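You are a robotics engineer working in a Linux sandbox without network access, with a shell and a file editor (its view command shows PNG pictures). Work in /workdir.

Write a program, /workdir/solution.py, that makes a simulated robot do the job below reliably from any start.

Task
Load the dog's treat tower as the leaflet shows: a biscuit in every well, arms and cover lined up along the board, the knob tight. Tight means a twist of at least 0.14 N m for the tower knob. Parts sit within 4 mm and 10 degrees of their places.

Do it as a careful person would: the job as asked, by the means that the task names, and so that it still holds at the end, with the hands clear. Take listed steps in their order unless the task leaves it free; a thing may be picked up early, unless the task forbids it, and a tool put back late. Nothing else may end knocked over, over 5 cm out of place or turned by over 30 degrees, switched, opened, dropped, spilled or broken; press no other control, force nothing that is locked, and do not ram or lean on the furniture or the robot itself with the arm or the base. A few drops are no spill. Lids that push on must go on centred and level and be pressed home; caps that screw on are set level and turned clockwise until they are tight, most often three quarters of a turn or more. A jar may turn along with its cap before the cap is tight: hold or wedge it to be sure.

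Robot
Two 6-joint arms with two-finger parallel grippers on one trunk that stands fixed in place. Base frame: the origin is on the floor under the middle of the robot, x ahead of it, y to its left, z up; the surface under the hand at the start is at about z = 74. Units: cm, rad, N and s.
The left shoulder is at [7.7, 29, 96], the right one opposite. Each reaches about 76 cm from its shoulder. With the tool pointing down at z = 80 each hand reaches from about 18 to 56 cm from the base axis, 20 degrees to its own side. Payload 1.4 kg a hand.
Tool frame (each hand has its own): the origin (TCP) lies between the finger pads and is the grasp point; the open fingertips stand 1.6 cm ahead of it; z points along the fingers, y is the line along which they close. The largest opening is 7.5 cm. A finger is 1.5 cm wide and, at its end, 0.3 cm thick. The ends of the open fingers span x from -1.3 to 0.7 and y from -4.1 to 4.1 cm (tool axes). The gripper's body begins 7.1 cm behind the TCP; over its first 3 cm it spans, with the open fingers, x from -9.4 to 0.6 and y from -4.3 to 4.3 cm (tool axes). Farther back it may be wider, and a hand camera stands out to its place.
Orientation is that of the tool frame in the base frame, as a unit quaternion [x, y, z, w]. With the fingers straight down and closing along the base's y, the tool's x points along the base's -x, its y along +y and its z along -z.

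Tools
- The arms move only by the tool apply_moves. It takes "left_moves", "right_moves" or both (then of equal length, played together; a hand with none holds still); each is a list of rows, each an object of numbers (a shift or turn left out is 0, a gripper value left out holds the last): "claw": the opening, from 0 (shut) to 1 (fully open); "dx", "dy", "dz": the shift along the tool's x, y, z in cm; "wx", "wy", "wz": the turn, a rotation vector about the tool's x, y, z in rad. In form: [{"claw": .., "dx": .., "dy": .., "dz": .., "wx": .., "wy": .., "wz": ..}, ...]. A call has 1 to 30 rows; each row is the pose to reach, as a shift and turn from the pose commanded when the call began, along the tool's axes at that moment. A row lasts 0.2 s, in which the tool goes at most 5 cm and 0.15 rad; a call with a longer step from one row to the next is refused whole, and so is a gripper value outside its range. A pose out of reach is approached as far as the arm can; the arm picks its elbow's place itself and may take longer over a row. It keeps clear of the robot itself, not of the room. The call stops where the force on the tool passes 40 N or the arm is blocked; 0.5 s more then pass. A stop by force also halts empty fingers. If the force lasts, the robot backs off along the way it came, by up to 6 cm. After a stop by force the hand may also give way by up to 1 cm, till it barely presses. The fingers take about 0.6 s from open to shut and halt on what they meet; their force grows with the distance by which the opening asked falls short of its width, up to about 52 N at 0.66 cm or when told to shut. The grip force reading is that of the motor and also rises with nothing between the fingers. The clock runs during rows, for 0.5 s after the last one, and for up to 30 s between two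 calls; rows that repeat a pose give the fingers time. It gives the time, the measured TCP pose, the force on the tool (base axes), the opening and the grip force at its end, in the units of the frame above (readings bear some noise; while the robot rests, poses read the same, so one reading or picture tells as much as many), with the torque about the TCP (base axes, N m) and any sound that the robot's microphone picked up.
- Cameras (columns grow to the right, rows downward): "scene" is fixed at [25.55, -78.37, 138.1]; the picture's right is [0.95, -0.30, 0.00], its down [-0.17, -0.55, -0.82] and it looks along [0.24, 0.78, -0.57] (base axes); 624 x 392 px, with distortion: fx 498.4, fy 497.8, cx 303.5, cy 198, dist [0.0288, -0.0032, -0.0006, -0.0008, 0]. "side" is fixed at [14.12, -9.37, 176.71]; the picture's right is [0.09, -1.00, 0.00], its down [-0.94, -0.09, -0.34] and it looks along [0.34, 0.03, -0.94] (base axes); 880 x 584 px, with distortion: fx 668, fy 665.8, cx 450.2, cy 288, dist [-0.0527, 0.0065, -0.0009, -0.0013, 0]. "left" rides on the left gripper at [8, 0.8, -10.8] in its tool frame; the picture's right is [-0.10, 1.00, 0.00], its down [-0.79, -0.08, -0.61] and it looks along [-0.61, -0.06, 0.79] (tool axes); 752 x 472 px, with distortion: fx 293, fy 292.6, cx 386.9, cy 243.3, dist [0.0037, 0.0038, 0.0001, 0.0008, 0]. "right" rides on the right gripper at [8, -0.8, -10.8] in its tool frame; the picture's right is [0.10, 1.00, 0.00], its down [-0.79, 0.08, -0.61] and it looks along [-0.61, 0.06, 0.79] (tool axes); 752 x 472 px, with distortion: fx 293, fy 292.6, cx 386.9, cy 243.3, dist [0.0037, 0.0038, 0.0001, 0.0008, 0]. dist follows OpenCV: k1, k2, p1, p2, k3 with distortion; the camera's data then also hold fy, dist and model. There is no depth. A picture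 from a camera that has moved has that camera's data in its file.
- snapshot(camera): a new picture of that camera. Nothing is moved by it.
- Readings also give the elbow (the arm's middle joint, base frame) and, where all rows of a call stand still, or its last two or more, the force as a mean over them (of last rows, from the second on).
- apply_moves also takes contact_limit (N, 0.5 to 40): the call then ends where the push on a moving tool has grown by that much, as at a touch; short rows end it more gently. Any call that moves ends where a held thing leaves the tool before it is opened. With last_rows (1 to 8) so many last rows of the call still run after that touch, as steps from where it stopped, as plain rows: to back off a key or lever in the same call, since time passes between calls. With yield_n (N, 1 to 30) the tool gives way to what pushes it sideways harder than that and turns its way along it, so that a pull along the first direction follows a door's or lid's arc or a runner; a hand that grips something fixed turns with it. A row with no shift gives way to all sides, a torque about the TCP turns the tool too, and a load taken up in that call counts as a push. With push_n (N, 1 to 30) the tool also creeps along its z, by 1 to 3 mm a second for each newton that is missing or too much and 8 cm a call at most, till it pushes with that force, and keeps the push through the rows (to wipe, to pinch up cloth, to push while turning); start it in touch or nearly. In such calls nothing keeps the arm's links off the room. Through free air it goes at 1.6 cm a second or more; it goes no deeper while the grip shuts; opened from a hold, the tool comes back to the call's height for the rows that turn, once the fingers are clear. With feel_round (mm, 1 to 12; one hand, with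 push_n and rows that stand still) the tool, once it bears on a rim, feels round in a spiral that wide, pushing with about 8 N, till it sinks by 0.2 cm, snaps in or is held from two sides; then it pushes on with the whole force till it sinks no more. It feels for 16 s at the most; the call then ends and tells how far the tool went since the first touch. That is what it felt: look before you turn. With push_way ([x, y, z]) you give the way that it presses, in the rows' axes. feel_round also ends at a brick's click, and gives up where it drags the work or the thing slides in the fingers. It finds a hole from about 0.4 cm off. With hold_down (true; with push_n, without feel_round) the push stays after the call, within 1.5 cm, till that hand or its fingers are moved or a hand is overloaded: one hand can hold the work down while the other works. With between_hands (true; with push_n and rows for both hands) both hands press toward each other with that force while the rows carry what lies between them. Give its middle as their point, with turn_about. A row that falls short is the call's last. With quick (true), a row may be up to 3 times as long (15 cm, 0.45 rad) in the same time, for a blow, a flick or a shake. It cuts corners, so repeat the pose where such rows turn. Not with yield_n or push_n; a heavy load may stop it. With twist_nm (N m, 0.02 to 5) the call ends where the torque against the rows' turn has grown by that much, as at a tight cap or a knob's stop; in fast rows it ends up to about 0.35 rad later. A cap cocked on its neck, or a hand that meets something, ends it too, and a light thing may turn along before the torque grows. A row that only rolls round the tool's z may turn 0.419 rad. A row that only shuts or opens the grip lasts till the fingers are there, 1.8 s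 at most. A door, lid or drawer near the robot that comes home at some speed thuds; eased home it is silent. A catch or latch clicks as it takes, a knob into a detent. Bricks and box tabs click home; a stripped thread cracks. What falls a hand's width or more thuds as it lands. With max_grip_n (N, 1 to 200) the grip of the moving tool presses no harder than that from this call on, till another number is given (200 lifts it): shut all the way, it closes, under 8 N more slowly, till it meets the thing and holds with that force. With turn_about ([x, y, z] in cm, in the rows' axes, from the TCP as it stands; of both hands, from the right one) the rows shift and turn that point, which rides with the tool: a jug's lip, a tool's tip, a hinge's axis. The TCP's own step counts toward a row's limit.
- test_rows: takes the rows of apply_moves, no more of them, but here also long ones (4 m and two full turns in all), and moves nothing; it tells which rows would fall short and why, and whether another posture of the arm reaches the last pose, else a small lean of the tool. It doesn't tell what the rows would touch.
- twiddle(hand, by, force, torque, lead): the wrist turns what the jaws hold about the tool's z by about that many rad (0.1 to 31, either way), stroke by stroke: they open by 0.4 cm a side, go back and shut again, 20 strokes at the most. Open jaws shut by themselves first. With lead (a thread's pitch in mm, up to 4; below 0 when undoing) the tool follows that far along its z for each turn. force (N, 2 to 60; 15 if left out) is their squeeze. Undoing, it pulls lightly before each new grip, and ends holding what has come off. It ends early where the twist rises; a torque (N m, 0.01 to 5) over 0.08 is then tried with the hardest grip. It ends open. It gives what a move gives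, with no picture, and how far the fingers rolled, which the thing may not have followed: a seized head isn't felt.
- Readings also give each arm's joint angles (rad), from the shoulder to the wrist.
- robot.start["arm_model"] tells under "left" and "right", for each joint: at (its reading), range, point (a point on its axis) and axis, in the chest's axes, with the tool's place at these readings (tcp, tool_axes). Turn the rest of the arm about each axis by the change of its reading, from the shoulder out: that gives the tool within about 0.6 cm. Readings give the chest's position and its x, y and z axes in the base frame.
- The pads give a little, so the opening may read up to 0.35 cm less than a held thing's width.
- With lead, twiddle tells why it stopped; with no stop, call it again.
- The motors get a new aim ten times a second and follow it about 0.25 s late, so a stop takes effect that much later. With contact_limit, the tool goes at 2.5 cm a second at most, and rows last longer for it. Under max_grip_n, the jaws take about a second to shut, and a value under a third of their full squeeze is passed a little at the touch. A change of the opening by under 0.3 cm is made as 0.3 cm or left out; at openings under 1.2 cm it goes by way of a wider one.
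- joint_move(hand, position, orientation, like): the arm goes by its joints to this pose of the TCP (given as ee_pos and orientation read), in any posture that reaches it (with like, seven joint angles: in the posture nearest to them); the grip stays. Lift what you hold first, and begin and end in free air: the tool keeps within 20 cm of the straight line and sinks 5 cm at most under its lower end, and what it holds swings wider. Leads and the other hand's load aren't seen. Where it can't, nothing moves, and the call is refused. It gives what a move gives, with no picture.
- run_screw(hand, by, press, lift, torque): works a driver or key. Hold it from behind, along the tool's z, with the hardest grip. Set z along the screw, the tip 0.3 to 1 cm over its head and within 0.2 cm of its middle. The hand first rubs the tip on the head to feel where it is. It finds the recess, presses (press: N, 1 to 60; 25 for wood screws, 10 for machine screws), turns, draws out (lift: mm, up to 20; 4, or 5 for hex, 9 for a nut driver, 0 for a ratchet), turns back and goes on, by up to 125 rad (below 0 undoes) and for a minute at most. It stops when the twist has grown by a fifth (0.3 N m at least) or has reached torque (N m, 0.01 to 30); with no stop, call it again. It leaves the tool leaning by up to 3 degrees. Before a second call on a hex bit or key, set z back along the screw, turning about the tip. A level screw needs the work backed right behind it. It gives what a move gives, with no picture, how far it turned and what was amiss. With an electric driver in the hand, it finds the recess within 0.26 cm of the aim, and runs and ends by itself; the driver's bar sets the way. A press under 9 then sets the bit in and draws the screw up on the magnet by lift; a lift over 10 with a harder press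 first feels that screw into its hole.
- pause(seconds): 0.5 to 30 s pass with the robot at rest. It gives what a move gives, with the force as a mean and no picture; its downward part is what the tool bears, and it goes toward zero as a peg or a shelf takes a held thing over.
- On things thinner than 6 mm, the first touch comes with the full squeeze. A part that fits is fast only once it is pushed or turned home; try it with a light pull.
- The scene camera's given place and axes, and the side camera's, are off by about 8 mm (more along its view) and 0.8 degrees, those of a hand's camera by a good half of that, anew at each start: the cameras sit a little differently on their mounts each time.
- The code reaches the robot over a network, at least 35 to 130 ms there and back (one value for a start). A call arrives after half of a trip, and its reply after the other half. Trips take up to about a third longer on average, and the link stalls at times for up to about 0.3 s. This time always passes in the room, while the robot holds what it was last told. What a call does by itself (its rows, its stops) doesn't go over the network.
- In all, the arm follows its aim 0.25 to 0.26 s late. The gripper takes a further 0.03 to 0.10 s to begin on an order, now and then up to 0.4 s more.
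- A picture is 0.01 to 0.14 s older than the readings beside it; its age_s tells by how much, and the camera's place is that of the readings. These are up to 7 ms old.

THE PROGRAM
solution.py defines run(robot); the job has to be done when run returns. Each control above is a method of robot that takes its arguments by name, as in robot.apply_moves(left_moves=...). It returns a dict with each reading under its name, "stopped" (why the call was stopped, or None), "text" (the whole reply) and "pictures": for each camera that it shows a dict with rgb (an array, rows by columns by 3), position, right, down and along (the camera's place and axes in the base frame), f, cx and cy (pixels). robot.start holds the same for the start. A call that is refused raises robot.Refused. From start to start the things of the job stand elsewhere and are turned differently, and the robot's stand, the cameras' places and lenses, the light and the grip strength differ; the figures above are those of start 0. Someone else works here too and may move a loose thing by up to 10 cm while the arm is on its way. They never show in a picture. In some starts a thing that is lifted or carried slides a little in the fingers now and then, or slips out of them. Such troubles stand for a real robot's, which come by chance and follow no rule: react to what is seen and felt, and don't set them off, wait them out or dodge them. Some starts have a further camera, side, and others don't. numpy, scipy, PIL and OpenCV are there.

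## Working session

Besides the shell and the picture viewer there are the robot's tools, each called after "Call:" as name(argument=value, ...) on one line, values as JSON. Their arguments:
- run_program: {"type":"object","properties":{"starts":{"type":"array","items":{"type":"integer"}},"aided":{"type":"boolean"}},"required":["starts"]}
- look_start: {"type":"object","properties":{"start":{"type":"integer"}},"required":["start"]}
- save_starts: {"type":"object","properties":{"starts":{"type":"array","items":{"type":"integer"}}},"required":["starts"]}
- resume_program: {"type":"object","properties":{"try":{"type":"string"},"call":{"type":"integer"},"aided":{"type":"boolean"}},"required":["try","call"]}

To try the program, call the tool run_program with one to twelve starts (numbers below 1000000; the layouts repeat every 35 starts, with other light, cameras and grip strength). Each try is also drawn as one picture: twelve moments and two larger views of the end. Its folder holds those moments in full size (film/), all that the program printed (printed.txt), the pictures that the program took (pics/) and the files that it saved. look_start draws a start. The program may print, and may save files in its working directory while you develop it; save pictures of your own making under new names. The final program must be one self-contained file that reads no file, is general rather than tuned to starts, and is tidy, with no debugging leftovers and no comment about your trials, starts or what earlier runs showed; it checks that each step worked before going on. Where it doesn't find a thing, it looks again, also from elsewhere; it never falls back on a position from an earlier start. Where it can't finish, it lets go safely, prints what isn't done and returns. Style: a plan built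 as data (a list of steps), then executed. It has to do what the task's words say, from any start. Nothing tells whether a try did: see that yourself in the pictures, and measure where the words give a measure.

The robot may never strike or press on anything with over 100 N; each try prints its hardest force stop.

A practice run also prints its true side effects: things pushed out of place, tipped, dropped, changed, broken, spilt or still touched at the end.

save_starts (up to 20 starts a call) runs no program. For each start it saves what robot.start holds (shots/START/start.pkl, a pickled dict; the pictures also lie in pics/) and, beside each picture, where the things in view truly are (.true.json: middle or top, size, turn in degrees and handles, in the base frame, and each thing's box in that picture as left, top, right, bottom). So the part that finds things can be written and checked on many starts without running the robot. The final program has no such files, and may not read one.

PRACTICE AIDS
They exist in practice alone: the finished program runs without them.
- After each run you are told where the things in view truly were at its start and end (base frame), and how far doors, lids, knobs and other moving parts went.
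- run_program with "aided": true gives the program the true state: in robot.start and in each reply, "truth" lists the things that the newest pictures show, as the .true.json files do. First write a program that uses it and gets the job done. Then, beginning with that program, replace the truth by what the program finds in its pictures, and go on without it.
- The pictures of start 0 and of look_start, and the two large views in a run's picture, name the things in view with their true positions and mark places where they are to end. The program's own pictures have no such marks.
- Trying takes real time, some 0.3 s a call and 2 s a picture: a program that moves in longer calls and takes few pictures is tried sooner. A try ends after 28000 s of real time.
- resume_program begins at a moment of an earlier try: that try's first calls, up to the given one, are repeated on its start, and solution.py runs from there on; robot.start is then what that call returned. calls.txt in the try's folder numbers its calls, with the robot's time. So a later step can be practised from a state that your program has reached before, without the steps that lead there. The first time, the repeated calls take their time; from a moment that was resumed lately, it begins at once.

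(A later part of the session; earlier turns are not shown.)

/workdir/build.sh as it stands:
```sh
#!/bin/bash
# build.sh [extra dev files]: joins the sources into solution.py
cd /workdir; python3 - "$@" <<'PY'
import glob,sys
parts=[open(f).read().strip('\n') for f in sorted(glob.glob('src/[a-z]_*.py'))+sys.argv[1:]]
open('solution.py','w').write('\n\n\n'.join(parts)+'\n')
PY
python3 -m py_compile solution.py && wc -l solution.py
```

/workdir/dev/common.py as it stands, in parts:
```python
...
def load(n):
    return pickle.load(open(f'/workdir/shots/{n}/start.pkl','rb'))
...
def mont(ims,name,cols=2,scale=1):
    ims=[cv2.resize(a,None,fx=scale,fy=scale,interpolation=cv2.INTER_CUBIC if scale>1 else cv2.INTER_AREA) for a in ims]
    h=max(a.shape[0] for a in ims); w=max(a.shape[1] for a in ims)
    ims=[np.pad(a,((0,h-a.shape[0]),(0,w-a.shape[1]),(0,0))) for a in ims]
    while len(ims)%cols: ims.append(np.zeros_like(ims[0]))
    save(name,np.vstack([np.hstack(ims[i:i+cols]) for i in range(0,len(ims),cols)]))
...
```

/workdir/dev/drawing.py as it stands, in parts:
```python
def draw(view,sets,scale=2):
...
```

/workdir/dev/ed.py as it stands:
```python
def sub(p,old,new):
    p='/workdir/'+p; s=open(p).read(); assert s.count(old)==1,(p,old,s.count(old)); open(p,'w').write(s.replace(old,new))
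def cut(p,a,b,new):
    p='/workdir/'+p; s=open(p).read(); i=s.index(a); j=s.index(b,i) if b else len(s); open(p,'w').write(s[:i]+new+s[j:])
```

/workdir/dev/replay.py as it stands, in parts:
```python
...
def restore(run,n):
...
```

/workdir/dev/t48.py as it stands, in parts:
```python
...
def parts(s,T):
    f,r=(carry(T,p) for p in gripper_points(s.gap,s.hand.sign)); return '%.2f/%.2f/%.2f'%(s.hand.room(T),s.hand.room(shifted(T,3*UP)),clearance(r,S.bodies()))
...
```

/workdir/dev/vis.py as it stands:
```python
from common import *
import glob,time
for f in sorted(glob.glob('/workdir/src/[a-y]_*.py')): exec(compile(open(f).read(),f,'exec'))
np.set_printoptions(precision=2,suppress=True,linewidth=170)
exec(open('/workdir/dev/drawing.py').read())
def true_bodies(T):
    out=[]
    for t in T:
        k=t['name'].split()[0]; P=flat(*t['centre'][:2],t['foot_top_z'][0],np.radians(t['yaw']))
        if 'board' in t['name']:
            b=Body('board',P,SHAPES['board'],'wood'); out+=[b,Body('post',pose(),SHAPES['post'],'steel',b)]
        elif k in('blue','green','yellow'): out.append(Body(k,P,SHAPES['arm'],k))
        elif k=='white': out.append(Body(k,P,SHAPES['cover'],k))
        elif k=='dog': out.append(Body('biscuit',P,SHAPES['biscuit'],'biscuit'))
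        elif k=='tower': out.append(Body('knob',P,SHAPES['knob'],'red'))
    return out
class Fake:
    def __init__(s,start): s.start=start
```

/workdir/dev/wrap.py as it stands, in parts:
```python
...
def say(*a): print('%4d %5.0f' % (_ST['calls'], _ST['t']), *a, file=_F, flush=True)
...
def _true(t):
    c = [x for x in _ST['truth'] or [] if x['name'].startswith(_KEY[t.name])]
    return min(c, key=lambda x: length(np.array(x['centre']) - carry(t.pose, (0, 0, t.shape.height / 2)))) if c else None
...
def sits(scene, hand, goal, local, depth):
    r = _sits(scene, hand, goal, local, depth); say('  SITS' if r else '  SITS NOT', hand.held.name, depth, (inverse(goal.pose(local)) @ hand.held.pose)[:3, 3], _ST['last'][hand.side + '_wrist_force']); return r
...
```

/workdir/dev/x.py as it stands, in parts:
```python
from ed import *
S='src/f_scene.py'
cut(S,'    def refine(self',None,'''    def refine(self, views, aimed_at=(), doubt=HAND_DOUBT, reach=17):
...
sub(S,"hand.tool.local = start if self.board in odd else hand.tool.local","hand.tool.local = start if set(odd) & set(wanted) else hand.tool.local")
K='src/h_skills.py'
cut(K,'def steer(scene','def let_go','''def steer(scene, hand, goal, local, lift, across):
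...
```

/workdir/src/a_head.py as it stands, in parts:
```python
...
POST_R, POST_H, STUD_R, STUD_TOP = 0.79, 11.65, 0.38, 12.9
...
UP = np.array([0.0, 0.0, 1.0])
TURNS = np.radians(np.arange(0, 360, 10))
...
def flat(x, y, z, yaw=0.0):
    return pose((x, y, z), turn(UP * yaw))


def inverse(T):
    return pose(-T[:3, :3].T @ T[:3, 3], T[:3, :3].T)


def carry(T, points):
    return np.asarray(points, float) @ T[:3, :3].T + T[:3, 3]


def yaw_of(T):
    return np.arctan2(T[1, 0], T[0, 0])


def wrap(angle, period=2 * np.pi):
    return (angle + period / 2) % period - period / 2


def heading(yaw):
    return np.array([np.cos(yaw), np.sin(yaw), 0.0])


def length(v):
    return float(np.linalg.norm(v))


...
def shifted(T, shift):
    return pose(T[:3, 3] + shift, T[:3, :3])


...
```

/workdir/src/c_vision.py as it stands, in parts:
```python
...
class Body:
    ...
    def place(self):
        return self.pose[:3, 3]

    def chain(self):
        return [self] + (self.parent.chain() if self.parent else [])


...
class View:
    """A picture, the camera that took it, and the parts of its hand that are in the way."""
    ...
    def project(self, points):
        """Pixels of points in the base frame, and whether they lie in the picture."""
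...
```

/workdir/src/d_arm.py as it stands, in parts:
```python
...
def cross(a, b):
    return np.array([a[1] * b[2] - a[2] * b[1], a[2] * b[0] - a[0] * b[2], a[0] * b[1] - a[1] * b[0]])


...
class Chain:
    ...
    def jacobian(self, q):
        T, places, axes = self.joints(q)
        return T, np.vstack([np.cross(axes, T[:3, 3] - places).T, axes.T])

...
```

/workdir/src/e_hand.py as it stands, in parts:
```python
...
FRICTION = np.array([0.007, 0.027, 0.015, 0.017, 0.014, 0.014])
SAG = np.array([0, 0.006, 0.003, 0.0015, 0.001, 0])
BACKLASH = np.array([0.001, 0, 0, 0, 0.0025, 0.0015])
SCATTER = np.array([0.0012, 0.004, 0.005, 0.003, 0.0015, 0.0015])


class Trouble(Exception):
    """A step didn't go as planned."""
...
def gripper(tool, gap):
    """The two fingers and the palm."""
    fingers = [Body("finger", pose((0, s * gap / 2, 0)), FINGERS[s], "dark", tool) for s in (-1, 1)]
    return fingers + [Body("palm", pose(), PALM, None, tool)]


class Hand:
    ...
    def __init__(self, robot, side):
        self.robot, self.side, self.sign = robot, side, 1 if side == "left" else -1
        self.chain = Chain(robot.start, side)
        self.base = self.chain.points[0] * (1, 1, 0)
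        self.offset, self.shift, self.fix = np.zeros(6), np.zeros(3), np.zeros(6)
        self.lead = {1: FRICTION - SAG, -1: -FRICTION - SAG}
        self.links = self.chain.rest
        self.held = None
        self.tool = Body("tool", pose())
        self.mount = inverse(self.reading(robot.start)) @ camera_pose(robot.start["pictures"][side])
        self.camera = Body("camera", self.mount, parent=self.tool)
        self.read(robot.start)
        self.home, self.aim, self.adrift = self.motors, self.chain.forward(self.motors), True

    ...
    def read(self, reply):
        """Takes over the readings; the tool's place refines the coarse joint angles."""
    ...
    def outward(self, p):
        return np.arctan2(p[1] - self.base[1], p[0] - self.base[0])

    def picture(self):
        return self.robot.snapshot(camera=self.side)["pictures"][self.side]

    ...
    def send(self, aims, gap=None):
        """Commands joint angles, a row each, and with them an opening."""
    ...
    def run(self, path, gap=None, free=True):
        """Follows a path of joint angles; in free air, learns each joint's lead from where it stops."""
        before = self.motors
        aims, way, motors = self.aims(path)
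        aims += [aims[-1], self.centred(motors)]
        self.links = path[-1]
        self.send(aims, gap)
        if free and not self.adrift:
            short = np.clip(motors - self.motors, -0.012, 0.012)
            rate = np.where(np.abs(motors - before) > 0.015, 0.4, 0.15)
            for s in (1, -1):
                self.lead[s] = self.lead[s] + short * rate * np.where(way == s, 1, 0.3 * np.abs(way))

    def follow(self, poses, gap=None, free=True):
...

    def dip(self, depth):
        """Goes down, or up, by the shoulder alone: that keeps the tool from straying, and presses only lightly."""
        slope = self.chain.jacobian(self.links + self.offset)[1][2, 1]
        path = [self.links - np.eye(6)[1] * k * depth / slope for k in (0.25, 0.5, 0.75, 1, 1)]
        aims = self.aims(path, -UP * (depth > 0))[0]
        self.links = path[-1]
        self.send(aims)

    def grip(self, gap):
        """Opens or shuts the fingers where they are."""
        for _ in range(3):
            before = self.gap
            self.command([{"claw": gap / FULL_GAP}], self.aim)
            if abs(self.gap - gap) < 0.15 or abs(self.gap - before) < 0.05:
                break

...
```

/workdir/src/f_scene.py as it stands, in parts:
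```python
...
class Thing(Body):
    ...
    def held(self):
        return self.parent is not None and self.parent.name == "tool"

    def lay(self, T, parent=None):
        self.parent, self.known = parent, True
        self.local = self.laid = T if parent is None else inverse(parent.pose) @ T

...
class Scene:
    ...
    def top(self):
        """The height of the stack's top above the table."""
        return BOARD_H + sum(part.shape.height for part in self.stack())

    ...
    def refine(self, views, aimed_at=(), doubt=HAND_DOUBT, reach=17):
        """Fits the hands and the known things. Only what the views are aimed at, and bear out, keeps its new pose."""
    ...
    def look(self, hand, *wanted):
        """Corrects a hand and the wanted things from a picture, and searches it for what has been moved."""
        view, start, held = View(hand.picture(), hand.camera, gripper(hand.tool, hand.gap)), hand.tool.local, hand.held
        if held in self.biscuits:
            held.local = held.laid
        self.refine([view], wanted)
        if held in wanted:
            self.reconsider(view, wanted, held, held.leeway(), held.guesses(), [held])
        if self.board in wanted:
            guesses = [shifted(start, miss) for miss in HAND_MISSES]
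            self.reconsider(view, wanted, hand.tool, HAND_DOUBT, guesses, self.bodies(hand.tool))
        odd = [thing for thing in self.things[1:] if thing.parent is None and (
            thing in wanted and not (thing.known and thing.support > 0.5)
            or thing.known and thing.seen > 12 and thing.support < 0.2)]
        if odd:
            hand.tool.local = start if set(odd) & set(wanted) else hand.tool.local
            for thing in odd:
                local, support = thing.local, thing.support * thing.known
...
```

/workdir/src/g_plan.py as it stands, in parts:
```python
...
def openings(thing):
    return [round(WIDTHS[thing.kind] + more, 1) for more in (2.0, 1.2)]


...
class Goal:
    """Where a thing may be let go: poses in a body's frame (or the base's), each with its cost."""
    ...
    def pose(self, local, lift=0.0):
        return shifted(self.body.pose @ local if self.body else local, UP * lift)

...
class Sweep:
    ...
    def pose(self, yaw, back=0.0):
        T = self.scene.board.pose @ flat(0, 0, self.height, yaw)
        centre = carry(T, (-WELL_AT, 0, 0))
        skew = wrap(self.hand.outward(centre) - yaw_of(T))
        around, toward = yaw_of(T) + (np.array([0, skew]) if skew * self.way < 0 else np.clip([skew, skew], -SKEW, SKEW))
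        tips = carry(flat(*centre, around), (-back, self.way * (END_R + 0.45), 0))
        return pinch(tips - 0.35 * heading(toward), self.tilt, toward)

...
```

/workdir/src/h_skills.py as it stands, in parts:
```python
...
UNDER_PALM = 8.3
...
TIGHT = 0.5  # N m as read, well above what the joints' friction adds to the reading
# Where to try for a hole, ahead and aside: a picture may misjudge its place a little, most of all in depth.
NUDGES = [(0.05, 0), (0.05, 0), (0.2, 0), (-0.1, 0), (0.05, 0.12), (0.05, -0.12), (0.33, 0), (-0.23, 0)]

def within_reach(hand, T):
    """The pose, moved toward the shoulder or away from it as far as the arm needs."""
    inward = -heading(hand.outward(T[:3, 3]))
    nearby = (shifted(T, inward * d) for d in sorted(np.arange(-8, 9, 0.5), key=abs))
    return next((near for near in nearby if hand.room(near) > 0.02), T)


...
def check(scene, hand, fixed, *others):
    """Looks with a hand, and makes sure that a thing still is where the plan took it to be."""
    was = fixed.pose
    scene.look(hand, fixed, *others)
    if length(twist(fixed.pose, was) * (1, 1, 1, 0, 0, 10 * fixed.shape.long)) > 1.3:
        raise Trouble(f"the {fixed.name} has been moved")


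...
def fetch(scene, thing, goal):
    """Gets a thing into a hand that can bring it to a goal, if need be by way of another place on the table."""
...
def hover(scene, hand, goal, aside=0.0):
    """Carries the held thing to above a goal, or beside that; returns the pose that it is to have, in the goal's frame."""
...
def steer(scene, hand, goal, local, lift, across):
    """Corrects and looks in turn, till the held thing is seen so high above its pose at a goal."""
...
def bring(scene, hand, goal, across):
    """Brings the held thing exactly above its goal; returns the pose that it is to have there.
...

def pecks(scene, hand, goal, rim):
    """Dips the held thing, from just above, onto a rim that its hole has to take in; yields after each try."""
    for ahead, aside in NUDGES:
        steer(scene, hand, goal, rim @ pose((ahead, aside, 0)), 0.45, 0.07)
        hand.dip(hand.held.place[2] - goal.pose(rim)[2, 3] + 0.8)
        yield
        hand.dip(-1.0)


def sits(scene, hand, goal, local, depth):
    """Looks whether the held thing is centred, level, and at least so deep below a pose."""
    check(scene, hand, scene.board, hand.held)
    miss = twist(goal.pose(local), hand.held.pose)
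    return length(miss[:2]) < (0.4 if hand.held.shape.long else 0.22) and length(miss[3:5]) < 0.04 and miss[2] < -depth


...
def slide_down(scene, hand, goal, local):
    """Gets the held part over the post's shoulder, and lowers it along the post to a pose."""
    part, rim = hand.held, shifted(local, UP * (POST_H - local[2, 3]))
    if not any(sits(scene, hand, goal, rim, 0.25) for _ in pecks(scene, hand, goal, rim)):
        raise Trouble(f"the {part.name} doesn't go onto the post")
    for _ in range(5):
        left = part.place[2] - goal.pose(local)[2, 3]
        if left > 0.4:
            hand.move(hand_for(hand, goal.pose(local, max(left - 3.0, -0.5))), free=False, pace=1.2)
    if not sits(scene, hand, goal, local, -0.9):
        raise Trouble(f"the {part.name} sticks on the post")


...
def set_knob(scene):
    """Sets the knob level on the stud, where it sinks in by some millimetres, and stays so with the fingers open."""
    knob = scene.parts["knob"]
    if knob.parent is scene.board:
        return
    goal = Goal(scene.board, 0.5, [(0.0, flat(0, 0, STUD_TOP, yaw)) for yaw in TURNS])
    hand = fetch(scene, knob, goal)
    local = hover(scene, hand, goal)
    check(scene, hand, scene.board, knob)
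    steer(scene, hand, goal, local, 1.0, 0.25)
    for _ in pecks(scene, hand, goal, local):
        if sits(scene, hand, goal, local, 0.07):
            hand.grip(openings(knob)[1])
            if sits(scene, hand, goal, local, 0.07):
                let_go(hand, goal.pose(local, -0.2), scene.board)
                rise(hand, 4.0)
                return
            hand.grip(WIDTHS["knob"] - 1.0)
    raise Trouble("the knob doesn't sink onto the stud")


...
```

```bash
cd /workdir && rm -rf src_old6 && cp -r src src_old6 && cd dev && cat ed.py mkres.py mkres2.py && python - <<'E'
from ed import *
s=open('/workdir/src/e_hand.py').read()
a=s.index('    def dip(self'); b=s.index('    def grip(self')
new='''    def dip(self, depth, sway=0.0):
        """Goes down, or up, by the shoulder alone, which presses only lightly; then sways to both sides."""
        J = self.chain.jacobian(self.links + self.offset)[1]
        steps = [(0.0, k * depth) for k in np.linspace(0.15, 1, 7)]
        steps += [(sway * np.sin(phase), depth) for phase in np.linspace(0, 2 * np.pi, 23 if sway else 1)]
        path = [self.links + (aside / length(J[:3, 0]), -down / J[2, 1], 0, 0, 0, 0) for aside, down in steps]
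        aims = self.aims(path, -UP * (depth > 0))[0]
        self.links = path[-1]
        self.send(aims)

'''
open('/workdir/src/e_hand.py','w').write(s[:a]+new+s[b:])
E
ls ../runs/046_start6/state_* ../runs/046_start31/state_*
```

```text
def sub(p,old,new):
    p='/workdir/'+p; s=open(p).read(); assert s.count(old)==1,(p,old,s.count(old)); open(p,'w').write(s.replace(old,new))
def cut(p,a,b,new):
    p='/workdir/'+p; s=open(p).read(); i=s.index(a); j=s.index(b,i) if b else len(s); open(p,'w').write(s[:i]+new+s[j:])
# mkres.py RUN CALL body.py : dev/r.py resumes with the scene as it was; body defines go(scene, robot)
import sys,pickle,base64,zlib,os,re
run,call,body=sys.argv[1:4]; d='/workdir/runs/'+run
st,calls=pickle.load(open(f'{d}/state_{int(call):04d}.pkl','rb'))
if os.path.exists(d+'/start.pkl'): start=pickle.load(open(d+'/start.pkl','rb'))
else:
    s=pickle.load(open('/workdir/shots/%s/start.pkl'%re.search(r'start(\d+)',run)[1],'rb'))
    start={k:v if k!='pictures' else {c:dict(p,rgb=None) for c,p in v.items()} for k,v in s.items() if k not in('truth','text')}
blob=base64.b64encode(zlib.compress(pickle.dumps((st,calls,start)))).decode()
open('/workdir/dev/r.py','w').write(open(body).read()+f'''
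def run(robot):
    import base64, zlib
    st, _ST['calls'], start = _pk.loads(zlib.decompress(base64.b64decode("{blob}")))
    _pk.dump(start, open('start.pkl', 'wb'))
    R = _Robot(robot); R.start = start
    S = _ST['S'] = Scene(R); _restore(S, st)
    go(S, R)
''')
# mkres2.py RUN LOOK CALL body.py : dev/r.py resumes right after a look; body defines go(scene, robot)
import sys,pickle,base64,zlib
from replay import *
run,n,call,body=sys.argv[1:5]
S,hand,wanted,tr=relook(run,int(n))
st=dict(laid=[t.laid for t in S.things], things=[(t.known, t.local, None if t.parent is None else S.things.index(t.parent) if t.parent in S.things else [h.tool for h in S.hands].index(t.parent) - 2) for t in S.things],
        hands=[{k: getattr(h, k) for k in ('offset', 'shift', 'fix', 'links', 'motors', 'gap', 'home', 'aim', 'lead', 'adrift')} | dict(mount=h.camera.local) for h in S.hands])
start=pickle.load(open('/workdir/runs/'+run+'/start.pkl','rb'))
blob=base64.b64encode(zlib.compress(pickle.dumps((st,int(call),start)))).decode()
open('/workdir/dev/r.py','w').write(open(body).read()+f'''
def run(robot):
    import base64, zlib
    st, _ST['calls'], start = _pk.loads(zlib.decompress(base64.b64decode("{blob}")))
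    _pk.dump(start, open('start.pkl', 'wb'))
    R = _Robot(robot); R.start = start
    S = _ST['S'] = Scene(R); _restore(S, st)
    for h in S.hands: h.squeeze = robot.start[h.side + '_grip_force']
    go(S, R)
''')
../runs/046_start31/state_0025.pkl
../runs/046_start31/state_0085.pkl
../runs/046_start31/state_0105.pkl
../runs/046_start31/state_0123.pkl
../runs/046_start31/state_0221.pkl
../runs/046_start31/state_0242.pkl
../runs/046_start31/state_0268.pkl
../runs/046_start31/state_0289.pkl
../runs/046_start31/state_0342.pkl
../runs/046_start31/state_0366.pkl
../runs/046_start31/state_0398.pkl
../runs/046_start31/state_0416.pkl
../runs/046_start31/state_0449.pkl
../runs/046_start31/state_0470.pkl
../runs/046_start31/state_0682.pkl
../runs/046_start31/state_1101.pkl
../runs/046_start31/state_1102.pkl
../runs/046_start6/state_0025.pkl
../runs/046_start6/state_0232.pkl
../runs/046_start6/state_0253.pkl
../runs/046_start6/state_0280.pkl
../runs/046_start6/state_0308.pkl
../runs/046_start6/state_0339.pkl
../runs/046_start6/state_0378.pkl
../runs/046_start6/state_0402.pkl
../runs/046_start6/state_0425.pkl
../runs/046_start6/state_0467.pkl
../runs/046_start6/state_0492.pkl
../runs/046_start6/state_0516.pkl
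../runs/046_start6/state_0544.pkl
../runs/046_start6/state_0575.pkl
../runs/046_start6/state_0614.pkl
../runs/046_start6/state_0693.pkl
../runs/046_start6/state_1112.pkl
../runs/046_start6/state_1113.pkl
```

```bash
cd /workdir/dev && cat > b50.py <<'E'
def go(S,R):
    part=S.parts['blue arm']; seat=S.top(); release=max(seat,STUD_TOP-UNDER_PALM)
    goal=Goal(S.board,STUD_TOP+1.0-release,[(0.5*abs(wrap(yaw,np.pi)),flat(0,0,release,yaw)) for yaw in TURNS])
    hand=fetch(S,part,goal); local=bring(S,hand,goal,0.14); rim=shifted(local,UP*(POST_H-local[2,3]))
    out=inverse(S.board.pose)[:3,:3]@heading(hand.outward(S.board.place)); side=np.cross(UP,out); say('out',out,'yaw',np.degrees(yaw_of(local)))
    bias=np.array([0.07,0.15,0])
    for a,b,sw in [(0,0.25,0.8),(0,-0.25,0.8),(0,0.25,1.3),(0,-0.25,1.3),(0.12,0.2,1.3),(-0.12,-0.2,1.3),(0.24,0.1,1.3),(-0.24,0.1,1.3),(0.12,-0.2,1.8),(-0.12,0.2,1.8),(0.24,-0.1,1.8),(-0.24,-0.1,1.8)]:
        steer(S,hand,goal,shifted(rim,bias+out*a+side*b),0.45,0.1)
        p0=carry(inverse(S.board.pose),part.place)-bias
        hand.dip(part.place[2]-goal.pose(rim)[2,3]+0.8,sw)
        r=sits(S,hand,goal,rim,0.3); p1=carry(inverse(S.board.pose),part.place)-bias
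        say('RESULT',sw,'from %.2f %.2f'%(p0@out,p0@side),'to %.2f %.2f %.2f'%(p1@out,p1@side,p1[2]-POST_H),r)
        hand.dip(-1.0-0.8*r)
E
python mkres.py 046_start6 25 b50.py && cd .. && ./build.sh dev/wrap.py dev/r.py
```

```text
1973 solution.py
```

Call:
resume_program(try="046_start6", call=25, aided=true)

```text
start 6: the program ran to its end; ended at 315 s after 164 calls; force stops 0; side effects: dt tray0 is still touched; picture: runs/047_start6/film.png
truly, at the start (base frame, cm): treat tower board middle [61.2, 8.8, 80.4], turned 91.0 degrees; blue swivel arm middle [64.2, -11.5, 75.2], turned -5.0 degrees; dog biscuit middle [32.8, 9.7, 74.7], turned -15.0 degrees; dog biscuit middle [45.9, -4.4, 74.7], turned 167.0 degrees; yellow swivel arm middle [59.2, 40.9, 75.2], turned -35.0 degrees; dog biscuit middle [44.8, 19.6, 74.7], turned 157.0 degrees; dog biscuit middle [44.7, 1.9, 74.7], turned -58.0 degrees; green swivel arm middle [66.4, -27.0, 75.2], turned 76.0 degrees; dog biscuit middle [45.1, 12.2, 74.7], turned 28.0 degrees; dog biscuit middle [40.7, -9.8, 74.7], turned 75.0 degrees; white swivel cover middle [37.6, 29.2, 74.7], turned 90.0 degrees; tower knob middle [51.7, -21.8, 75.2], turned -107.0 degrees; scrap tray middle [53.0, -42.2, 75.1], turned -90.0 degrees
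truly, at the end (base frame, cm): treat tower board middle [61.2, 8.8, 80.4], turned 91.0 degrees; blue swivel arm middle [61.4, 8.9, 88.1], turned 30.0 degrees; dog biscuit middle [32.8, 9.7, 74.7], turned -15.0 degrees; dog biscuit middle [45.9, -4.4, 74.7], turned 167.0 degrees; yellow swivel arm middle [59.2, 40.9, 75.2], turned -35.0 degrees; dog biscuit middle [44.8, 19.6, 74.7], turned 157.0 degrees; dog biscuit middle [44.7, 1.9, 74.7], turned -58.0 degrees; green swivel arm middle [66.4, -27.0, 75.2], turned 76.0 degrees; dog biscuit middle [45.1, 12.2, 74.7], turned 28.0 degrees; dog biscuit middle [40.7, -9.8, 74.7], turned 75.0 degrees; white swivel cover middle [37.6, 29.2, 74.7], turned 90.0 degrees; tower knob middle [51.7, -21.8, 75.2], turned -107.0 degrees; treat tower leaflet middle [86.0, 2.7, 87.3], turned -89.0 degrees
```

```bash
cd /workdir; grep -E "RESULT|out |TROUBLE|STOP" runs/047*/log.txt
```

```text
  42    65 out [ 0.56 -0.83 -0.  ] yaw -59.99999999999999
  46    74 RESULT 0.8 from -0.05 0.21 to 0.02 0.04 -0.42 True
  63   101 RESULT 0.8 from -0.00 -0.14 to 0.00 0.06 -0.90 True
  80   128 RESULT 1.3 from -0.01 0.38 to -0.00 0.05 -1.00 True
 105   165 RESULT 1.3 from 0.07 -0.22 to -0.00 0.05 -0.93 True
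 116   184 RESULT 1.3 from 0.09 0.10 to -0.01 0.11 -1.24 True
 126   203 RESULT 1.3 from -0.09 -0.05 to -0.02 0.06 -1.00 True
 131   214 RESULT 1.3 from 0.18 0.06 to 0.01 0.13 -1.09 True
 140   230 RESULT 1.3 from -0.31 0.10 to 0.03 0.09 -0.65 True
 151   250 RESULT 1.8 from 0.06 -0.18 to -0.01 0.09 -1.11 True
 168   277 RESULT 1.8 from -0.02 0.11 to -0.02 0.08 -0.96 True
 181   299 RESULT 1.8 from 0.22 -0.14 to -0.02 0.03 -1.05 True
 188   312 RESULT 1.8 from -0.28 -0.05 to 0.00 0.04 -0.63 True
```

```bash
cd /workdir/dev && cat > b51.py <<'E'
def go(S,R):
    knob=S.parts['knob']
    goal=Goal(S.board,0.5,[(0.0,flat(0,0,STUD_TOP,yaw)) for yaw in TURNS])
    hand=fetch(S,knob,goal); rim=hover(S,hand,goal); check(S,hand,S.board,knob); steer(S,hand,goal,rim,1.0,0.25)
    out=inverse(S.board.pose)[:3,:3]@heading(hand.outward(S.board.place)); side=np.cross(UP,out); say('out',out,'yaw',np.degrees(yaw_of(rim)))
    def tp():
        x=_true(knob); b=_true(S.board); d=inverse(S.board.pose)[:3,:3]@(np.array(x['centre'])-b['centre']); return '%.2f %.2f z%.1f tilt %d'%(d@out,d@side,x['centre'][2],x['tilt'])
    for a,b,sw in [(0,0.25,0.8),(0,-0.25,0.8),(0,0.3,1.3),(0,-0.3,1.3),(0.15,0.2,1.3),(-0.15,-0.2,1.3),(0.3,0.1,1.3),(-0.3,0.1,1.3),(0.15,-0.2,1.3),(-0.15,0.2,1.3)]:
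        steer(S,hand,goal,shifted(rim,out*a+side*b),0.45,0.1)
        p0=tp()
        hand.dip(knob.place[2]-goal.pose(rim)[2,3]+0.5,sw)
        r=sits(S,hand,goal,rim,0.0)
        say('RESULT',sw,'from',p0,'to',tp(),r)
        hand.dip(-1.2)
E
python mkres.py 046_start31 470 b51.py && cd .. && ./build.sh dev/wrap.py dev/r.py
```

```text
1974 solution.py
```

Call:
resume_program(try="046_start31", call=470, aided=true)

```text
start 31: the program ran to its end; ended at 1143 s after 233 calls; force stops 0; side effects: dt knob is still touched; picture: runs/048_start31/film.png
truly, at the start (base frame, cm): treat tower board middle [55.8, 3.7, 80.4], turned -111.0 degrees; blue swivel arm middle [37.3, -21.7, 75.2], turned -173.0 degrees; dog biscuit middle [50.0, 25.0, 74.7], turned 4.0 degrees; dog biscuit middle [36.7, 16.1, 74.7], turned 101.0 degrees; yellow swivel arm middle [72.6, 38.2, 75.2], turned 130.0 degrees; dog biscuit middle [29.8, -2.5, 74.7], turned -158.0 degrees; dog biscuit middle [33.5, 30.2, 74.7], turned -158.0 degrees; green swivel arm middle [44.0, -32.7, 75.2], turned 173.0 degrees; dog biscuit middle [43.9, 25.3, 74.7], turned 155.0 degrees; dog biscuit middle [55.6, -19.0, 74.7], turned 99.0 degrees; white swivel cover middle [49.8, 41.2, 74.7], turned 75.0 degrees; tower knob middle [36.4, -4.7, 75.2], turned -62.0 degrees
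truly, at the end (base frame, cm): treat tower board middle [55.9, 3.5, 80.4], turned -112.0 degrees; blue swivel arm middle [55.9, 3.5, 78.4], turned -112.0 degrees; dog biscuit middle [53.0, -2.8, 80.9], turned -38.0 degrees; dog biscuit middle [58.1, 9.7, 78.5], turned 30.0 degrees; yellow swivel arm middle [55.9, 3.5, 80.8], turned 68.0 degrees; dog biscuit middle [53.4, -2.6, 83.4], turned -94.0 degrees; dog biscuit middle [58.0, 9.6, 80.9], turned 85.0 degrees; green swivel arm middle [55.9, 3.5, 83.2], turned -111.0 degrees; dog biscuit middle [58.2, 9.6, 83.4], turned 96.0 degrees; dog biscuit middle [53.0, -3.1, 78.5], turned 167.0 degrees; white swivel cover middle [55.8, 3.5, 85.1], turned -111.0 degrees; tower knob middle [55.8, 3.2, 89.3], turned -133.0 degrees; treat tower leaflet middle [80.4, -2.5, 87.3], turned -91.0 degrees; scrap tray middle [48.0, -47.2, 75.1], turned -90.0 degrees; thumb nut middle [48.5, -65.0, 86.0], turned -90.0 degrees; stove fan head middle [46.7, -65.0, 83.0], turned -90.0 degrees
```

```bash
cd /workdir; grep -E "RESULT|out |TROUBLE|STOP|SITS" runs/048*/log.txt; grep -n "biscuit isn't" -B4 -A1 runs/046_start12/log.txt | head -24 | cut -c1-200
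```

```text
 482   810 out [-0.11 -0.99 -0.  ] yaw -140.0
 487   820   SITS knob 0.0 [-0.15 -0.01 -0.04] [-4.8, 2.6, 2.2]
 487   820 RESULT 0.8 from 0.04 0.14 z88.5 tilt 2 to -0.00 0.00 z87.8 tilt 0 True
 526   874   SITS knob 0.0 [-0.12  0.02 -0.05] [-0.9, 3.4, 2.6]
 526   874 RESULT 0.8 from 0.14 -0.27 z88.4 tilt 4 to -0.00 0.00 z87.8 tilt 0 True
 553   913   SITS NOT knob 0.0 [-0.19  0.01  0.06] [-1.7, 3.1, 4.9]
 553   913 RESULT 1.3 from 0.13 0.18 z88.4 tilt 3 to 0.05 -0.09 z87.8 tilt 0 False
 589   964   SITS NOT knob 0.0 [ 1.26 -2.03 -0.67] [-1.4, -0.1, 0.8]
 589   964 RESULT 1.3 from -0.08 -0.49 z88.3 tilt 1 to -0.45 -2.38 z87.3 tilt 1 False
 622  1011   SITS knob 0.0 [ 0.14  0.02 -0.26] [-1.5, 3.9, 6.4]
 622  1011 RESULT 1.3 from -0.01 0.22 z88.6 tilt 1 to -0.00 0.00 z87.8 tilt 0 True
 633  1029   SITS NOT knob 0.0 [ 1.4  -2.13 -0.93] [2.3, 0.5, 6.0]
 633  1029 RESULT 1.3 from -0.26 -0.14 z88.5 tilt 1 to -0.61 -2.25 z87.2 tilt 4 False
 656  1064   SITS knob 0.0 [ 0.12  0.03 -0.24] [-1.4, 4.0, 6.4]
 656  1064 RESULT 1.3 from 0.18 0.09 z88.5 tilt 1 to -0.00 0.00 z87.8 tilt 0 True
 673  1091   SITS NOT knob 0.0 [ 1.19 -2.18 -0.9 ] [-4.7, 2.4, 3.0]
 673  1091 RESULT 1.3 from -0.41 0.12 z88.5 tilt 1 to -0.74 -2.21 z87.2 tilt 4 False
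 691  1121   SITS NOT knob 0.0 [ 1.52 -2.1  -0.94] [1.7, 0.6, 5.9]
 691  1121 RESULT 1.3 from 0.14 -0.26 z88.4 tilt 3 to -0.39 -2.25 z87.2 tilt 5 False
 702  1140   SITS knob 0.0 [ 0.13  0.07 -0.26] [0.0, 4.0, 3.0]
 702  1140 RESULT 1.3 from -0.19 0.35 z88.3 tilt 1 to -0.00 0.00 z87.9 tilt 0 True
154- 470   690  look 101 l d[-0.  -0.3  0.   0.1  0.  -0.1] board 0.63/240 blue  0.72/46 yaw -0.9/-2 yello 0.69/42 yaw -0.5/-1 green 0.66/75 yaw -0.9/-2 0.1s
155- 470   690 STEP fill green arm 1
156- 470   690  take biscuit left tilt 45 [ 38.03 -25.96  74.  ]
157- 472   698  locate biscuit 1 from [ 38.03 -25.96  74.  ] to False None 0.34
158: 472   698 TROUBLE the biscuit isn't where it was
159- 472   698  look 102 l d[-0.  -0.1 -0.1 -0.   0.1 -0. ] biscu 0.34/25 0.1s
160- 472   698   gap 5.0 0.1
161- 482   714  locate biscuit 5 from [ 38.03 -25.96  74.  ] to [ 38.03 -26.12  74.  ] None 0.90
162- 482   714  take biscuit left tilt 48 [ 38.03 -26.12  74.  ]
163- 485   723  locate biscuit 1 from [ 38.03 -26.12  74.  ] to False None 0.37
164: 485   723 TROUBLE the biscuit isn't where it was
165- 485   723  look 103 l d[0. 0. 0. 0. 0. 0.] biscu 0.37/25 0.1s
166- 485   723   gap 5.0 0.0
167- 495   740  locate biscuit 5 from [ 38.03 -26.12  74.  ] to [ 38.03 -26.13  74.  ] None 0.90
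168- 495   740  take biscuit left tilt 48 [ 38.03 -26.13  74.  ]
169- 498   749  locate biscuit 1 from [ 38.03 -26.13  74.  ] to False None 0.37
170: 498   749 TROUBLE the biscuit isn't where it was
171- 498   749  look 104 l d[0. 0. 0. 0. 0. 0.] biscu 0.37/26 0.1s
172- 498   749   gap 5.0 0.0
173- 508   765  locate biscuit 5 from [ 38.03 -26.13  74.  ] to [ 38.02 -26.11  74.  ] None 0.90
174- 508   765  take biscuit left tilt 48 [ 38.02 -26.11  74.  ]
175- 511   775  locate biscuit 1 from [ 38.02 -26.11  74.  ] to False None 0.40
176: 511   775 TROUBLE the biscuit isn't where it was
177- 511   775  look 105 l d[0. 0. 0. 0. 0. 0.] biscu 0.40/25 0.1s
```

```bash
cd /workdir/dev && python - <<'E'
from replay import *
S,hand,wanted,tr=restore('046_start12',102)
v=View(hand.picture(),hand.camera,gripper(hand.tool,hand.gap))
e=S.refine([v],wanted)
im=draw(v,e,2)[::-1,::-1]
cv2.imwrite('a.png',im[...,::-1] if False else im)
print(wanted[0].support,wanted[0].place)
p=v.project(carry(wanted[0].pose,[[0,0,1.43],[0,0,0.5]]))[0]
for q in p: 
    c=v.rgb[int(q[1]),int(q[0])]; print(q,c,cv2.cvtColor(c[None,None],cv2.COLOR_RGB2HSV))
mont([im],'a.png',1,1)
import glob
L=[]
for f in sorted(glob.glob('/workdir/runs/04[26]_start*/state_*.pkl')):
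    st,_=pickle.load(open(f,'rb'))
    for h in st['hands']: L.append(np.r_[h['lead'][1]-(FRICTION-SAG),h['lead'][-1]-(-FRICTION-SAG)])
L=np.array(L)*1000
for q in (0,5,50,95,100): print(q,np.percentile(L,q,axis=0).round(1))
E
```

```text
0.12560972640935897 [ 38.03 -25.96  74.  ]
[381.78 146.33] [0.33 0.21 0.09] [[[30.97  0.72  0.33]]]
[380.76 130.35] [0.25 0.17 0.08] [[[30.48  0.67  0.25]]]
0 [ -4.7  -2.4 -15.9  -9.1  -9.4  -7.5 -28.2 -18.5 -19.9 -45.9 -40.1 -15.4]
5 [ -0.8   1.1  -7.8  -3.7  -0.9  -3.1  -6.2  -7.3 -12.9 -10.  -19.9  -4.7]
50 [ 2.1  6.2  2.4  1.6  3.3  0.6 -2.3  5.9 -2.8 -3.8 -2.9 -0.9]
95 [ 5.8 13.9  8.4 12.8  8.3  5.7  0.1 13.8  4.5  2.9  1.5  2.5]
100 [19.3 22.  13.4 32.4 19.6 18.1  3.8 17.6  7.9  8.8  6.6 10. ]
```

View /workdir/dev/a.png

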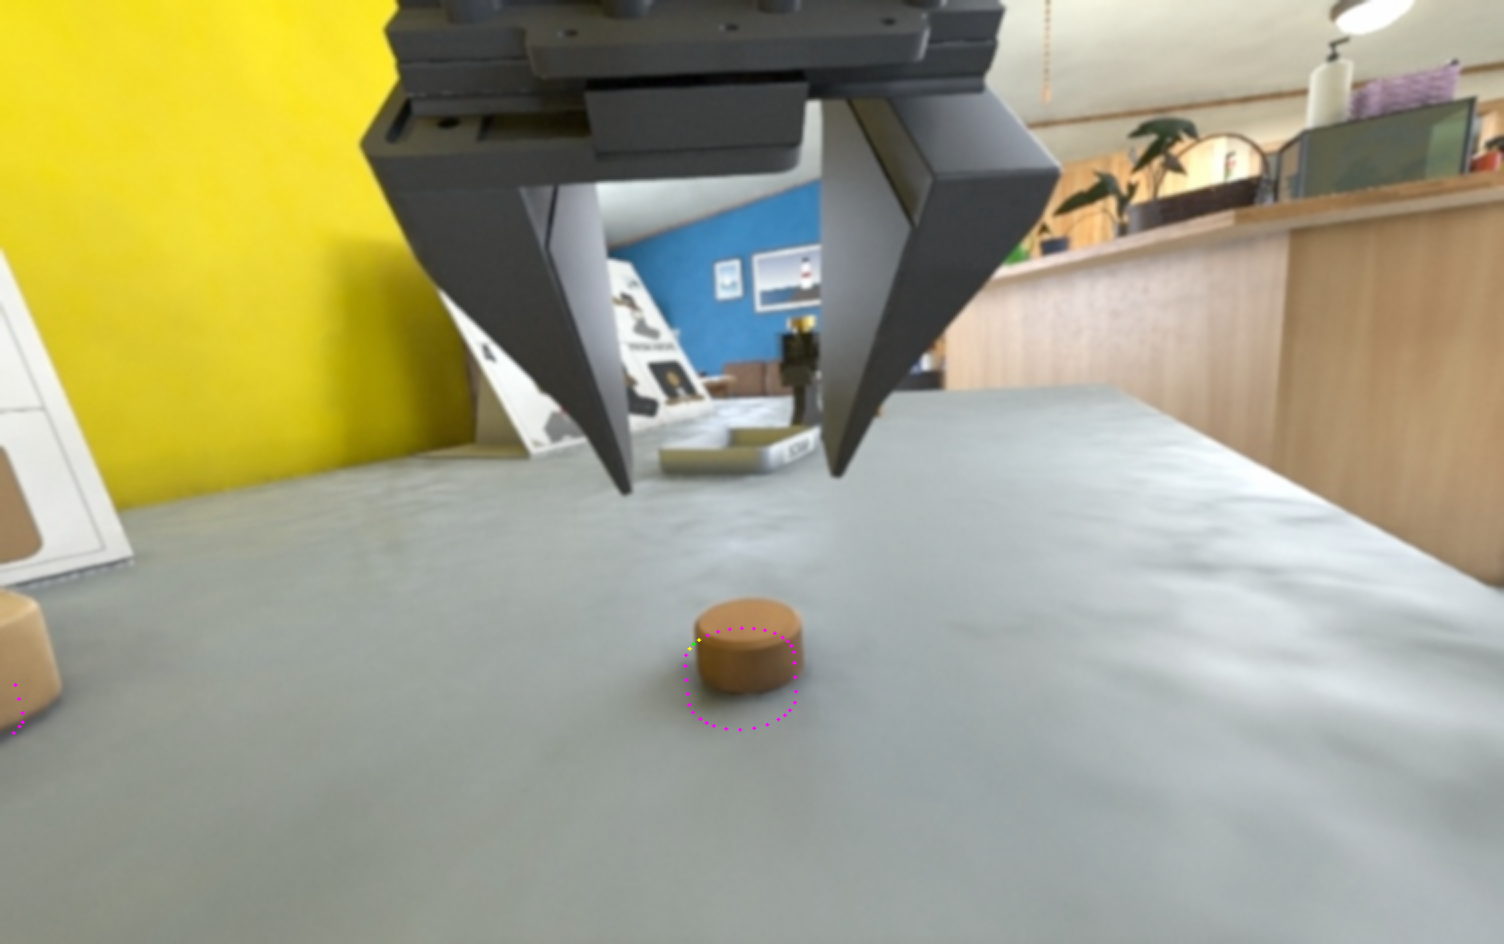

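```bash
cd /workdir/dev && python - <<'E'
from replay import *
import glob
for d in sorted(glob.glob('/workdir/runs/04[26]_start*')):
  for i in (0,1):
    L=[]
    for f in sorted(glob.glob(d+'/state_*.pkl')):
        st,_=pickle.load(open(f,'rb')); h=st['hands'][i]
        L.append(np.r_[h['lead'][1]-(FRICTION-SAG),h['lead'][-1]-(-FRICTION-SAG)])
    L=np.array(L)*1000
    if np.abs(L).max()>16: 
        j=np.abs(L).max(0).argmax(); print(d[-11:],i,'j',j,L[:,j].round().astype(int))
E
cat t43.py
```

```text
/042_start0 0 j 10 [ -3  -3  -7  -4  -5   0 -23 -22  -9  -9  -8  -5  -5   0  -6  -2  -2  -2]
/042_start0 1 j 8 [  0  -5  -5  -5  -5  -5  -5  -5  -6  -1  -1  -1  -3  -2  -2  -2 -17 -17]
042_start12 1 j 6 [ -4  -3  -2  -1  -1  -2  -2  -2  -3 -28 -28]
042_start15 0 j 1 [ 4 12 12 16 17 16 15 15 14 15 18 16 17 22 21 17 20 19]
042_start15 1 j 10 [ -2  -4  -3  -2  -2  -2  -2  -2  -3  -4  -3  -3  -3  -3 -13 -13 -24 -24]
042_start19 0 j 10 [ -2  -2  -6  -4  -4  -5  -4  -5  -3  -3  -3  -7  -7  -2 -24 -18 -25 -20]
042_start19 1 j 10 [ -3  -4  -3  -3  -1  -1  -1  -1  -2  -2 -22 -21 -16 -14 -14 -14 -14 -14]
/042_start4 1 j 10 [ -4  -6  -5  -5  -3  -2   0  -3  -3  -5  -5  -5  -6  -4  -5  -5 -19 -18]
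/042_start8 0 j 6 [  1   1   1   1   0   0  -1  -1   0  -1  -1   0   0 -20 -14 -14 -14 -14]
/042_start8 1 j 3 [-2  3  2  2  1  1  1  3  2  5  4  4  4  4  3  4 22 17]
046_start12 0 j 10 [  0   0   0   1   1  -4  -4  -4  -2  -2 -15  -3  -3   1 -20  -9  -9  -9]
046_start12 1 j 10 [ -3  -4  -5  -5  -3  -2  -4  -3  -2  -4  -4  -4   0  -1  -6  -4 -17 -13]
/046_start2 0 j 3 [ 1  1  1  1  1 10  8  8  8  8  8  8  8 27 27 11 11 11]
/046_start2 1 j 10 [ -2  -7  -6  -5  -3  -2  -1  -2  -3  -5 -18  -9  -5  -5 -20  -8  -5  -2]
046_start21 0 j 10 [ -2  -2  -2  -1  -1 -24 -18 -17 -17 -17 -13 -13 -13 -40 -29 -29 -29 -29]
046_start21 1 j 10 [ -1   1   2   2   2   5   4   5   6   4   3   5   7   5 -28 -17  -9  -6]
046_start23 1 j 10 [ -2  -2  -2  -3   1  -1 -18 -10  -5  -5 -29 -20 -14  -5 -24 -18 -17 -12]
046_start27 0 j 10 [ -2  -2  -2  -4  -3  -4 -33 -32 -18 -17 -12  -7  -7  -6  -4  -5  -5  -5]
046_start27 1 j 10 [ -2  -6  -4  -4  -2  -2  -2   1   1  -5  -5  -5  -2  -2 -26 -15 -10  -6]
046_start31 0 j 3 [ 2  0  0 -1  3  1  0  2  1  0  5  6 11  9  8 21 19]
046_start31 1 j 8 [  1  -6  -4  -2  -2  -3  -3  -3 -19 -14 -14 -14 -14 -12  -7  -7  -7]
/046_start5 1 j 10 [ -2  -6  -5  -5  -3  -4  -4  -4  -2  -3 -19 -18 -11  -9 -27 -26 -11  -8]
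/046_start6 0 j 10 [  0   0  -5  -5  -1  -2 -24 -10  -5  -5 -23 -16  -7  -2  -5  -5   2   1]
/046_start6 1 j 9 [  0  -7  -8  -8  -8  -8  -8  -8  -8  -6  -5  -5  -5  -5 -11 -46 -44 -44]
# replay all looks; report troubles and large errors against the truth, relative to the board
from replay import *
import glob,vis
KEY={'board': 'treat', 'blue arm': 'blue', 'yellow arm': 'yellow', 'green arm': 'green', 'cover': 'white', 'knob': 'tower', 'biscuit': 'dog'}
def err(S,w,tr):
    b=[x for x in tr if 'board' in x['name']]; c=[x for x in tr if x['name'].startswith(KEY[w.name])]
    if not b or not c: return None
    b=b[0]; Bt=flat(*b['centre'][:2],74,np.radians(b['yaw']))
    if abs(wrap(yaw_of(Bt)-yaw_of(S.board.pose)))>1.5: Bt=Bt@flat(0,0,0,np.pi)
    e=carry(Bt@inverse(S.board.pose)@w.pose,(0,0,w.shape.height/2))
    return min((e-x['centre'] for x in c),key=length)
if __name__=='__main__':
  exec(os.environ.get('SET',''),vars(vis)); E={}; U={}; low=[]
  for run in sys.argv[1:]:
    laid=None
    for f in sorted(glob.glob(f'/workdir/runs/{run}/looks/*.pkl')):
        n=int(f[-7:-4]); S,hand,wanted,tr=restore(run,n)
        if not S.board.known: continue
        if hand.held is None: laid=None
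        elif laid is None: laid=hand.held.local
        if hand.held: hand.held.laid=laid; hand.squeeze=2
        try: S.look(hand,*wanted)
        except Trouble as e: print(run,n,e); continue
        for w in wanted:
            U.setdefault(w.kind+('H' if w.held else 'P' if w.parent else ''),[]).append(w.support)
            if w.support<0.36: low.append('%s:%d %s %.2f'%(run,n,w.name[:5],w.support))
        if hand.held in wanted and tr and (e:=err(S,hand.held,tr)) is not None:
            if length(e[:2])>0.35: print('   ',run,n,hand.held.name,e,'%.2f'%hand.held.support)
            else: E.setdefault(hand.held.kind,[]).append(e)
  print(*['%s rms %s'%(k,np.sqrt((np.array(v)**2).mean(0)).round(3).tolist()) for k,v in E.items()])
  print(*['%s %s'%(k,np.percentile(v,[0,10,50])) for k,v in sorted(U.items())]); print(low)
```

```bash
cd /workdir/dev && python t43.py 046_start12 046_start2 046_start27 046_start31 > /tmp/before.txt 2>&1; python - <<'E'
from ed import *
sub('src/e_hand.py',"""SCATTER = np.array([0.0012, 0.004, 0.005, 0.003, 0.0015, 0.0015])
""","""SCATTER = np.array([0.0012, 0.004, 0.005, 0.003, 0.0015, 0.0015])
LEAD = {1: FRICTION - SAG, -1: -FRICTION - SAG}  # how far the aim has to be ahead of a joint, either way
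LEAD_DOUBT = 0.5 * FRICTION + 0.004
""")
sub('src/e_hand.py',"self.lead = {1: FRICTION - SAG, -1: -FRICTION - SAG}","self.lead = dict(LEAD)")
sub('src/e_hand.py',"""                self.lead[s] = self.lead[s] + short * rate * np.where(way == s, 1, 0.3 * np.abs(way))
""","""                lead = self.lead[s] + short * rate * np.where(way == s, 1, 0.3 * np.abs(way))
                self.lead[s] = np.clip(lead, LEAD[s] - LEAD_DOUBT, LEAD[s] + LEAD_DOUBT)
""")
sub('src/f_scene.py',"""        if self.board in wanted:
            guesses""","""        if wanted:
            guesses""")
cut('src/h_skills.py',"# Where to try for a hole","\n\ndef within_reach","""NUDGES = (0.05, 0.2, -0.1, 0.05, 0.33, -0.23)  # where to try for a hole, as a picture may misjudge its distance
""")
cut('src/h_skills.py',"def pecks(","def sits(",'''def pecks(scene, hand, goal, rim, depth):
    """Dips the held thing onto a rim that its hole has to take in, and rubs it there; yields after each try."""
    for ahead in NUDGES:
        steer(scene, hand, goal, rim @ pose((ahead, 0, 0)), 0.45, 0.09)
        hand.dip(hand.held.place[2] - goal.pose(rim)[2, 3] + depth, sway=0.7)
        yield
        hand.dip(-1.5)


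''')
sub('src/h_skills.py',"sits(scene, hand, goal, rim, 0.25) for _ in pecks(scene, hand, goal, rim))","sits(scene, hand, goal, rim, 0.3) for _ in pecks(scene, hand, goal, rim, 0.9))")
sub('src/h_skills.py',"(0.4 if hand.held.shape.long else 0.22)","(0.4 if hand.held.shape.long else 0.28)")
sub('src/h_skills.py',"""    for _ in pecks(scene, hand, goal, local):
        if sits(scene, hand, goal, local, 0.07):
            hand.grip(openings(knob)[1])
            if sits(scene, hand, goal, local, 0.07):
""","""    for _ in pecks(scene, hand, goal, local, 0.5):
        if sits(scene, hand, goal, local, 0.0):
            seated = knob.pose
            hand.grip(openings(knob)[1])
            knob.lay(seated, hand.tool)
            if sits(scene, hand, goal, local, 0.0):
""")
E
python t43.py 046_start12 046_start2 046_start27 046_start31 > /tmp/after.txt 2>&1; cat /tmp/before.txt /tmp/after.txt | cut -c1-400
```

```text
046_start12 102 the biscuit isn't where it was
046_start12 103 the biscuit isn't where it was
046_start12 104 the biscuit isn't where it was
046_start12 105 the biscuit isn't where it was
046_start12 106 the biscuit isn't where it was
046_start12 152 the knob isn't where it was
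046_start2 74 the green arm isn't where it was
046_start2 128 the knob isn't where it was
    046_start27 28 yellow arm [ 0.26 -0.27 -0.3 ] 0.53
    046_start27 62 green arm [ 0.16  0.34 -0.06] 0.63
046_start27 114 the knob isn't where it was
    046_start31 24 biscuit [ 0.04  0.38 -0.16] 0.80
arm rms [0.1, 0.13, 0.105] biscuit rms [0.125, 0.094, 0.061] cover rms [0.064, 0.079, 0.055] knob rms [0.066, 0.182, 0.181]
arm [0.38 0.44 0.56] armH [0.45 0.49 0.58] armP [0.47 0.59 0.69] biscuit [0.57 0.7  0.81] biscuitH [0.45 0.59 0.75] biscuitP [0.77 0.81 0.86] board [0.37 0.64 0.74] cover [0.7  0.72 0.89] coverH [0.53 0.6  0.74] coverP [0.63 0.68 0.79] knob [0.77 0.77 0.82] knobH [0.6  0.7  0.89] knobP [0.62 0.68 0.74]
[]
046_start12 152 the knob isn't where it was
046_start2 74 the green arm isn't where it was
046_start2 128 the knob isn't where it was
    046_start27 28 yellow arm [ 0.26 -0.27 -0.3 ] 0.53
    046_start27 62 green arm [ 0.16  0.34 -0.06] 0.63
046_start27 114 the knob isn't where it was
    046_start31 24 biscuit [ 0.04  0.38 -0.16] 0.80
arm rms [0.1, 0.13, 0.105] biscuit rms [0.125, 0.094, 0.061] cover rms [0.064, 0.079, 0.055] knob rms [0.066, 0.182, 0.181]
arm [0.38 0.44 0.56] armH [0.45 0.49 0.58] armP [0.47 0.59 0.69] biscuit [0.57 0.71 0.81] biscuitH [0.45 0.59 0.75] biscuitP [0.77 0.81 0.86] board [0.37 0.64 0.74] cover [0.7  0.72 0.89] coverH [0.53 0.6  0.74] coverP [0.63 0.68 0.79] knob [0.77 0.77 0.82] knobH [0.6  0.7  0.89] knobP [0.62 0.68 0.74]
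[]
```

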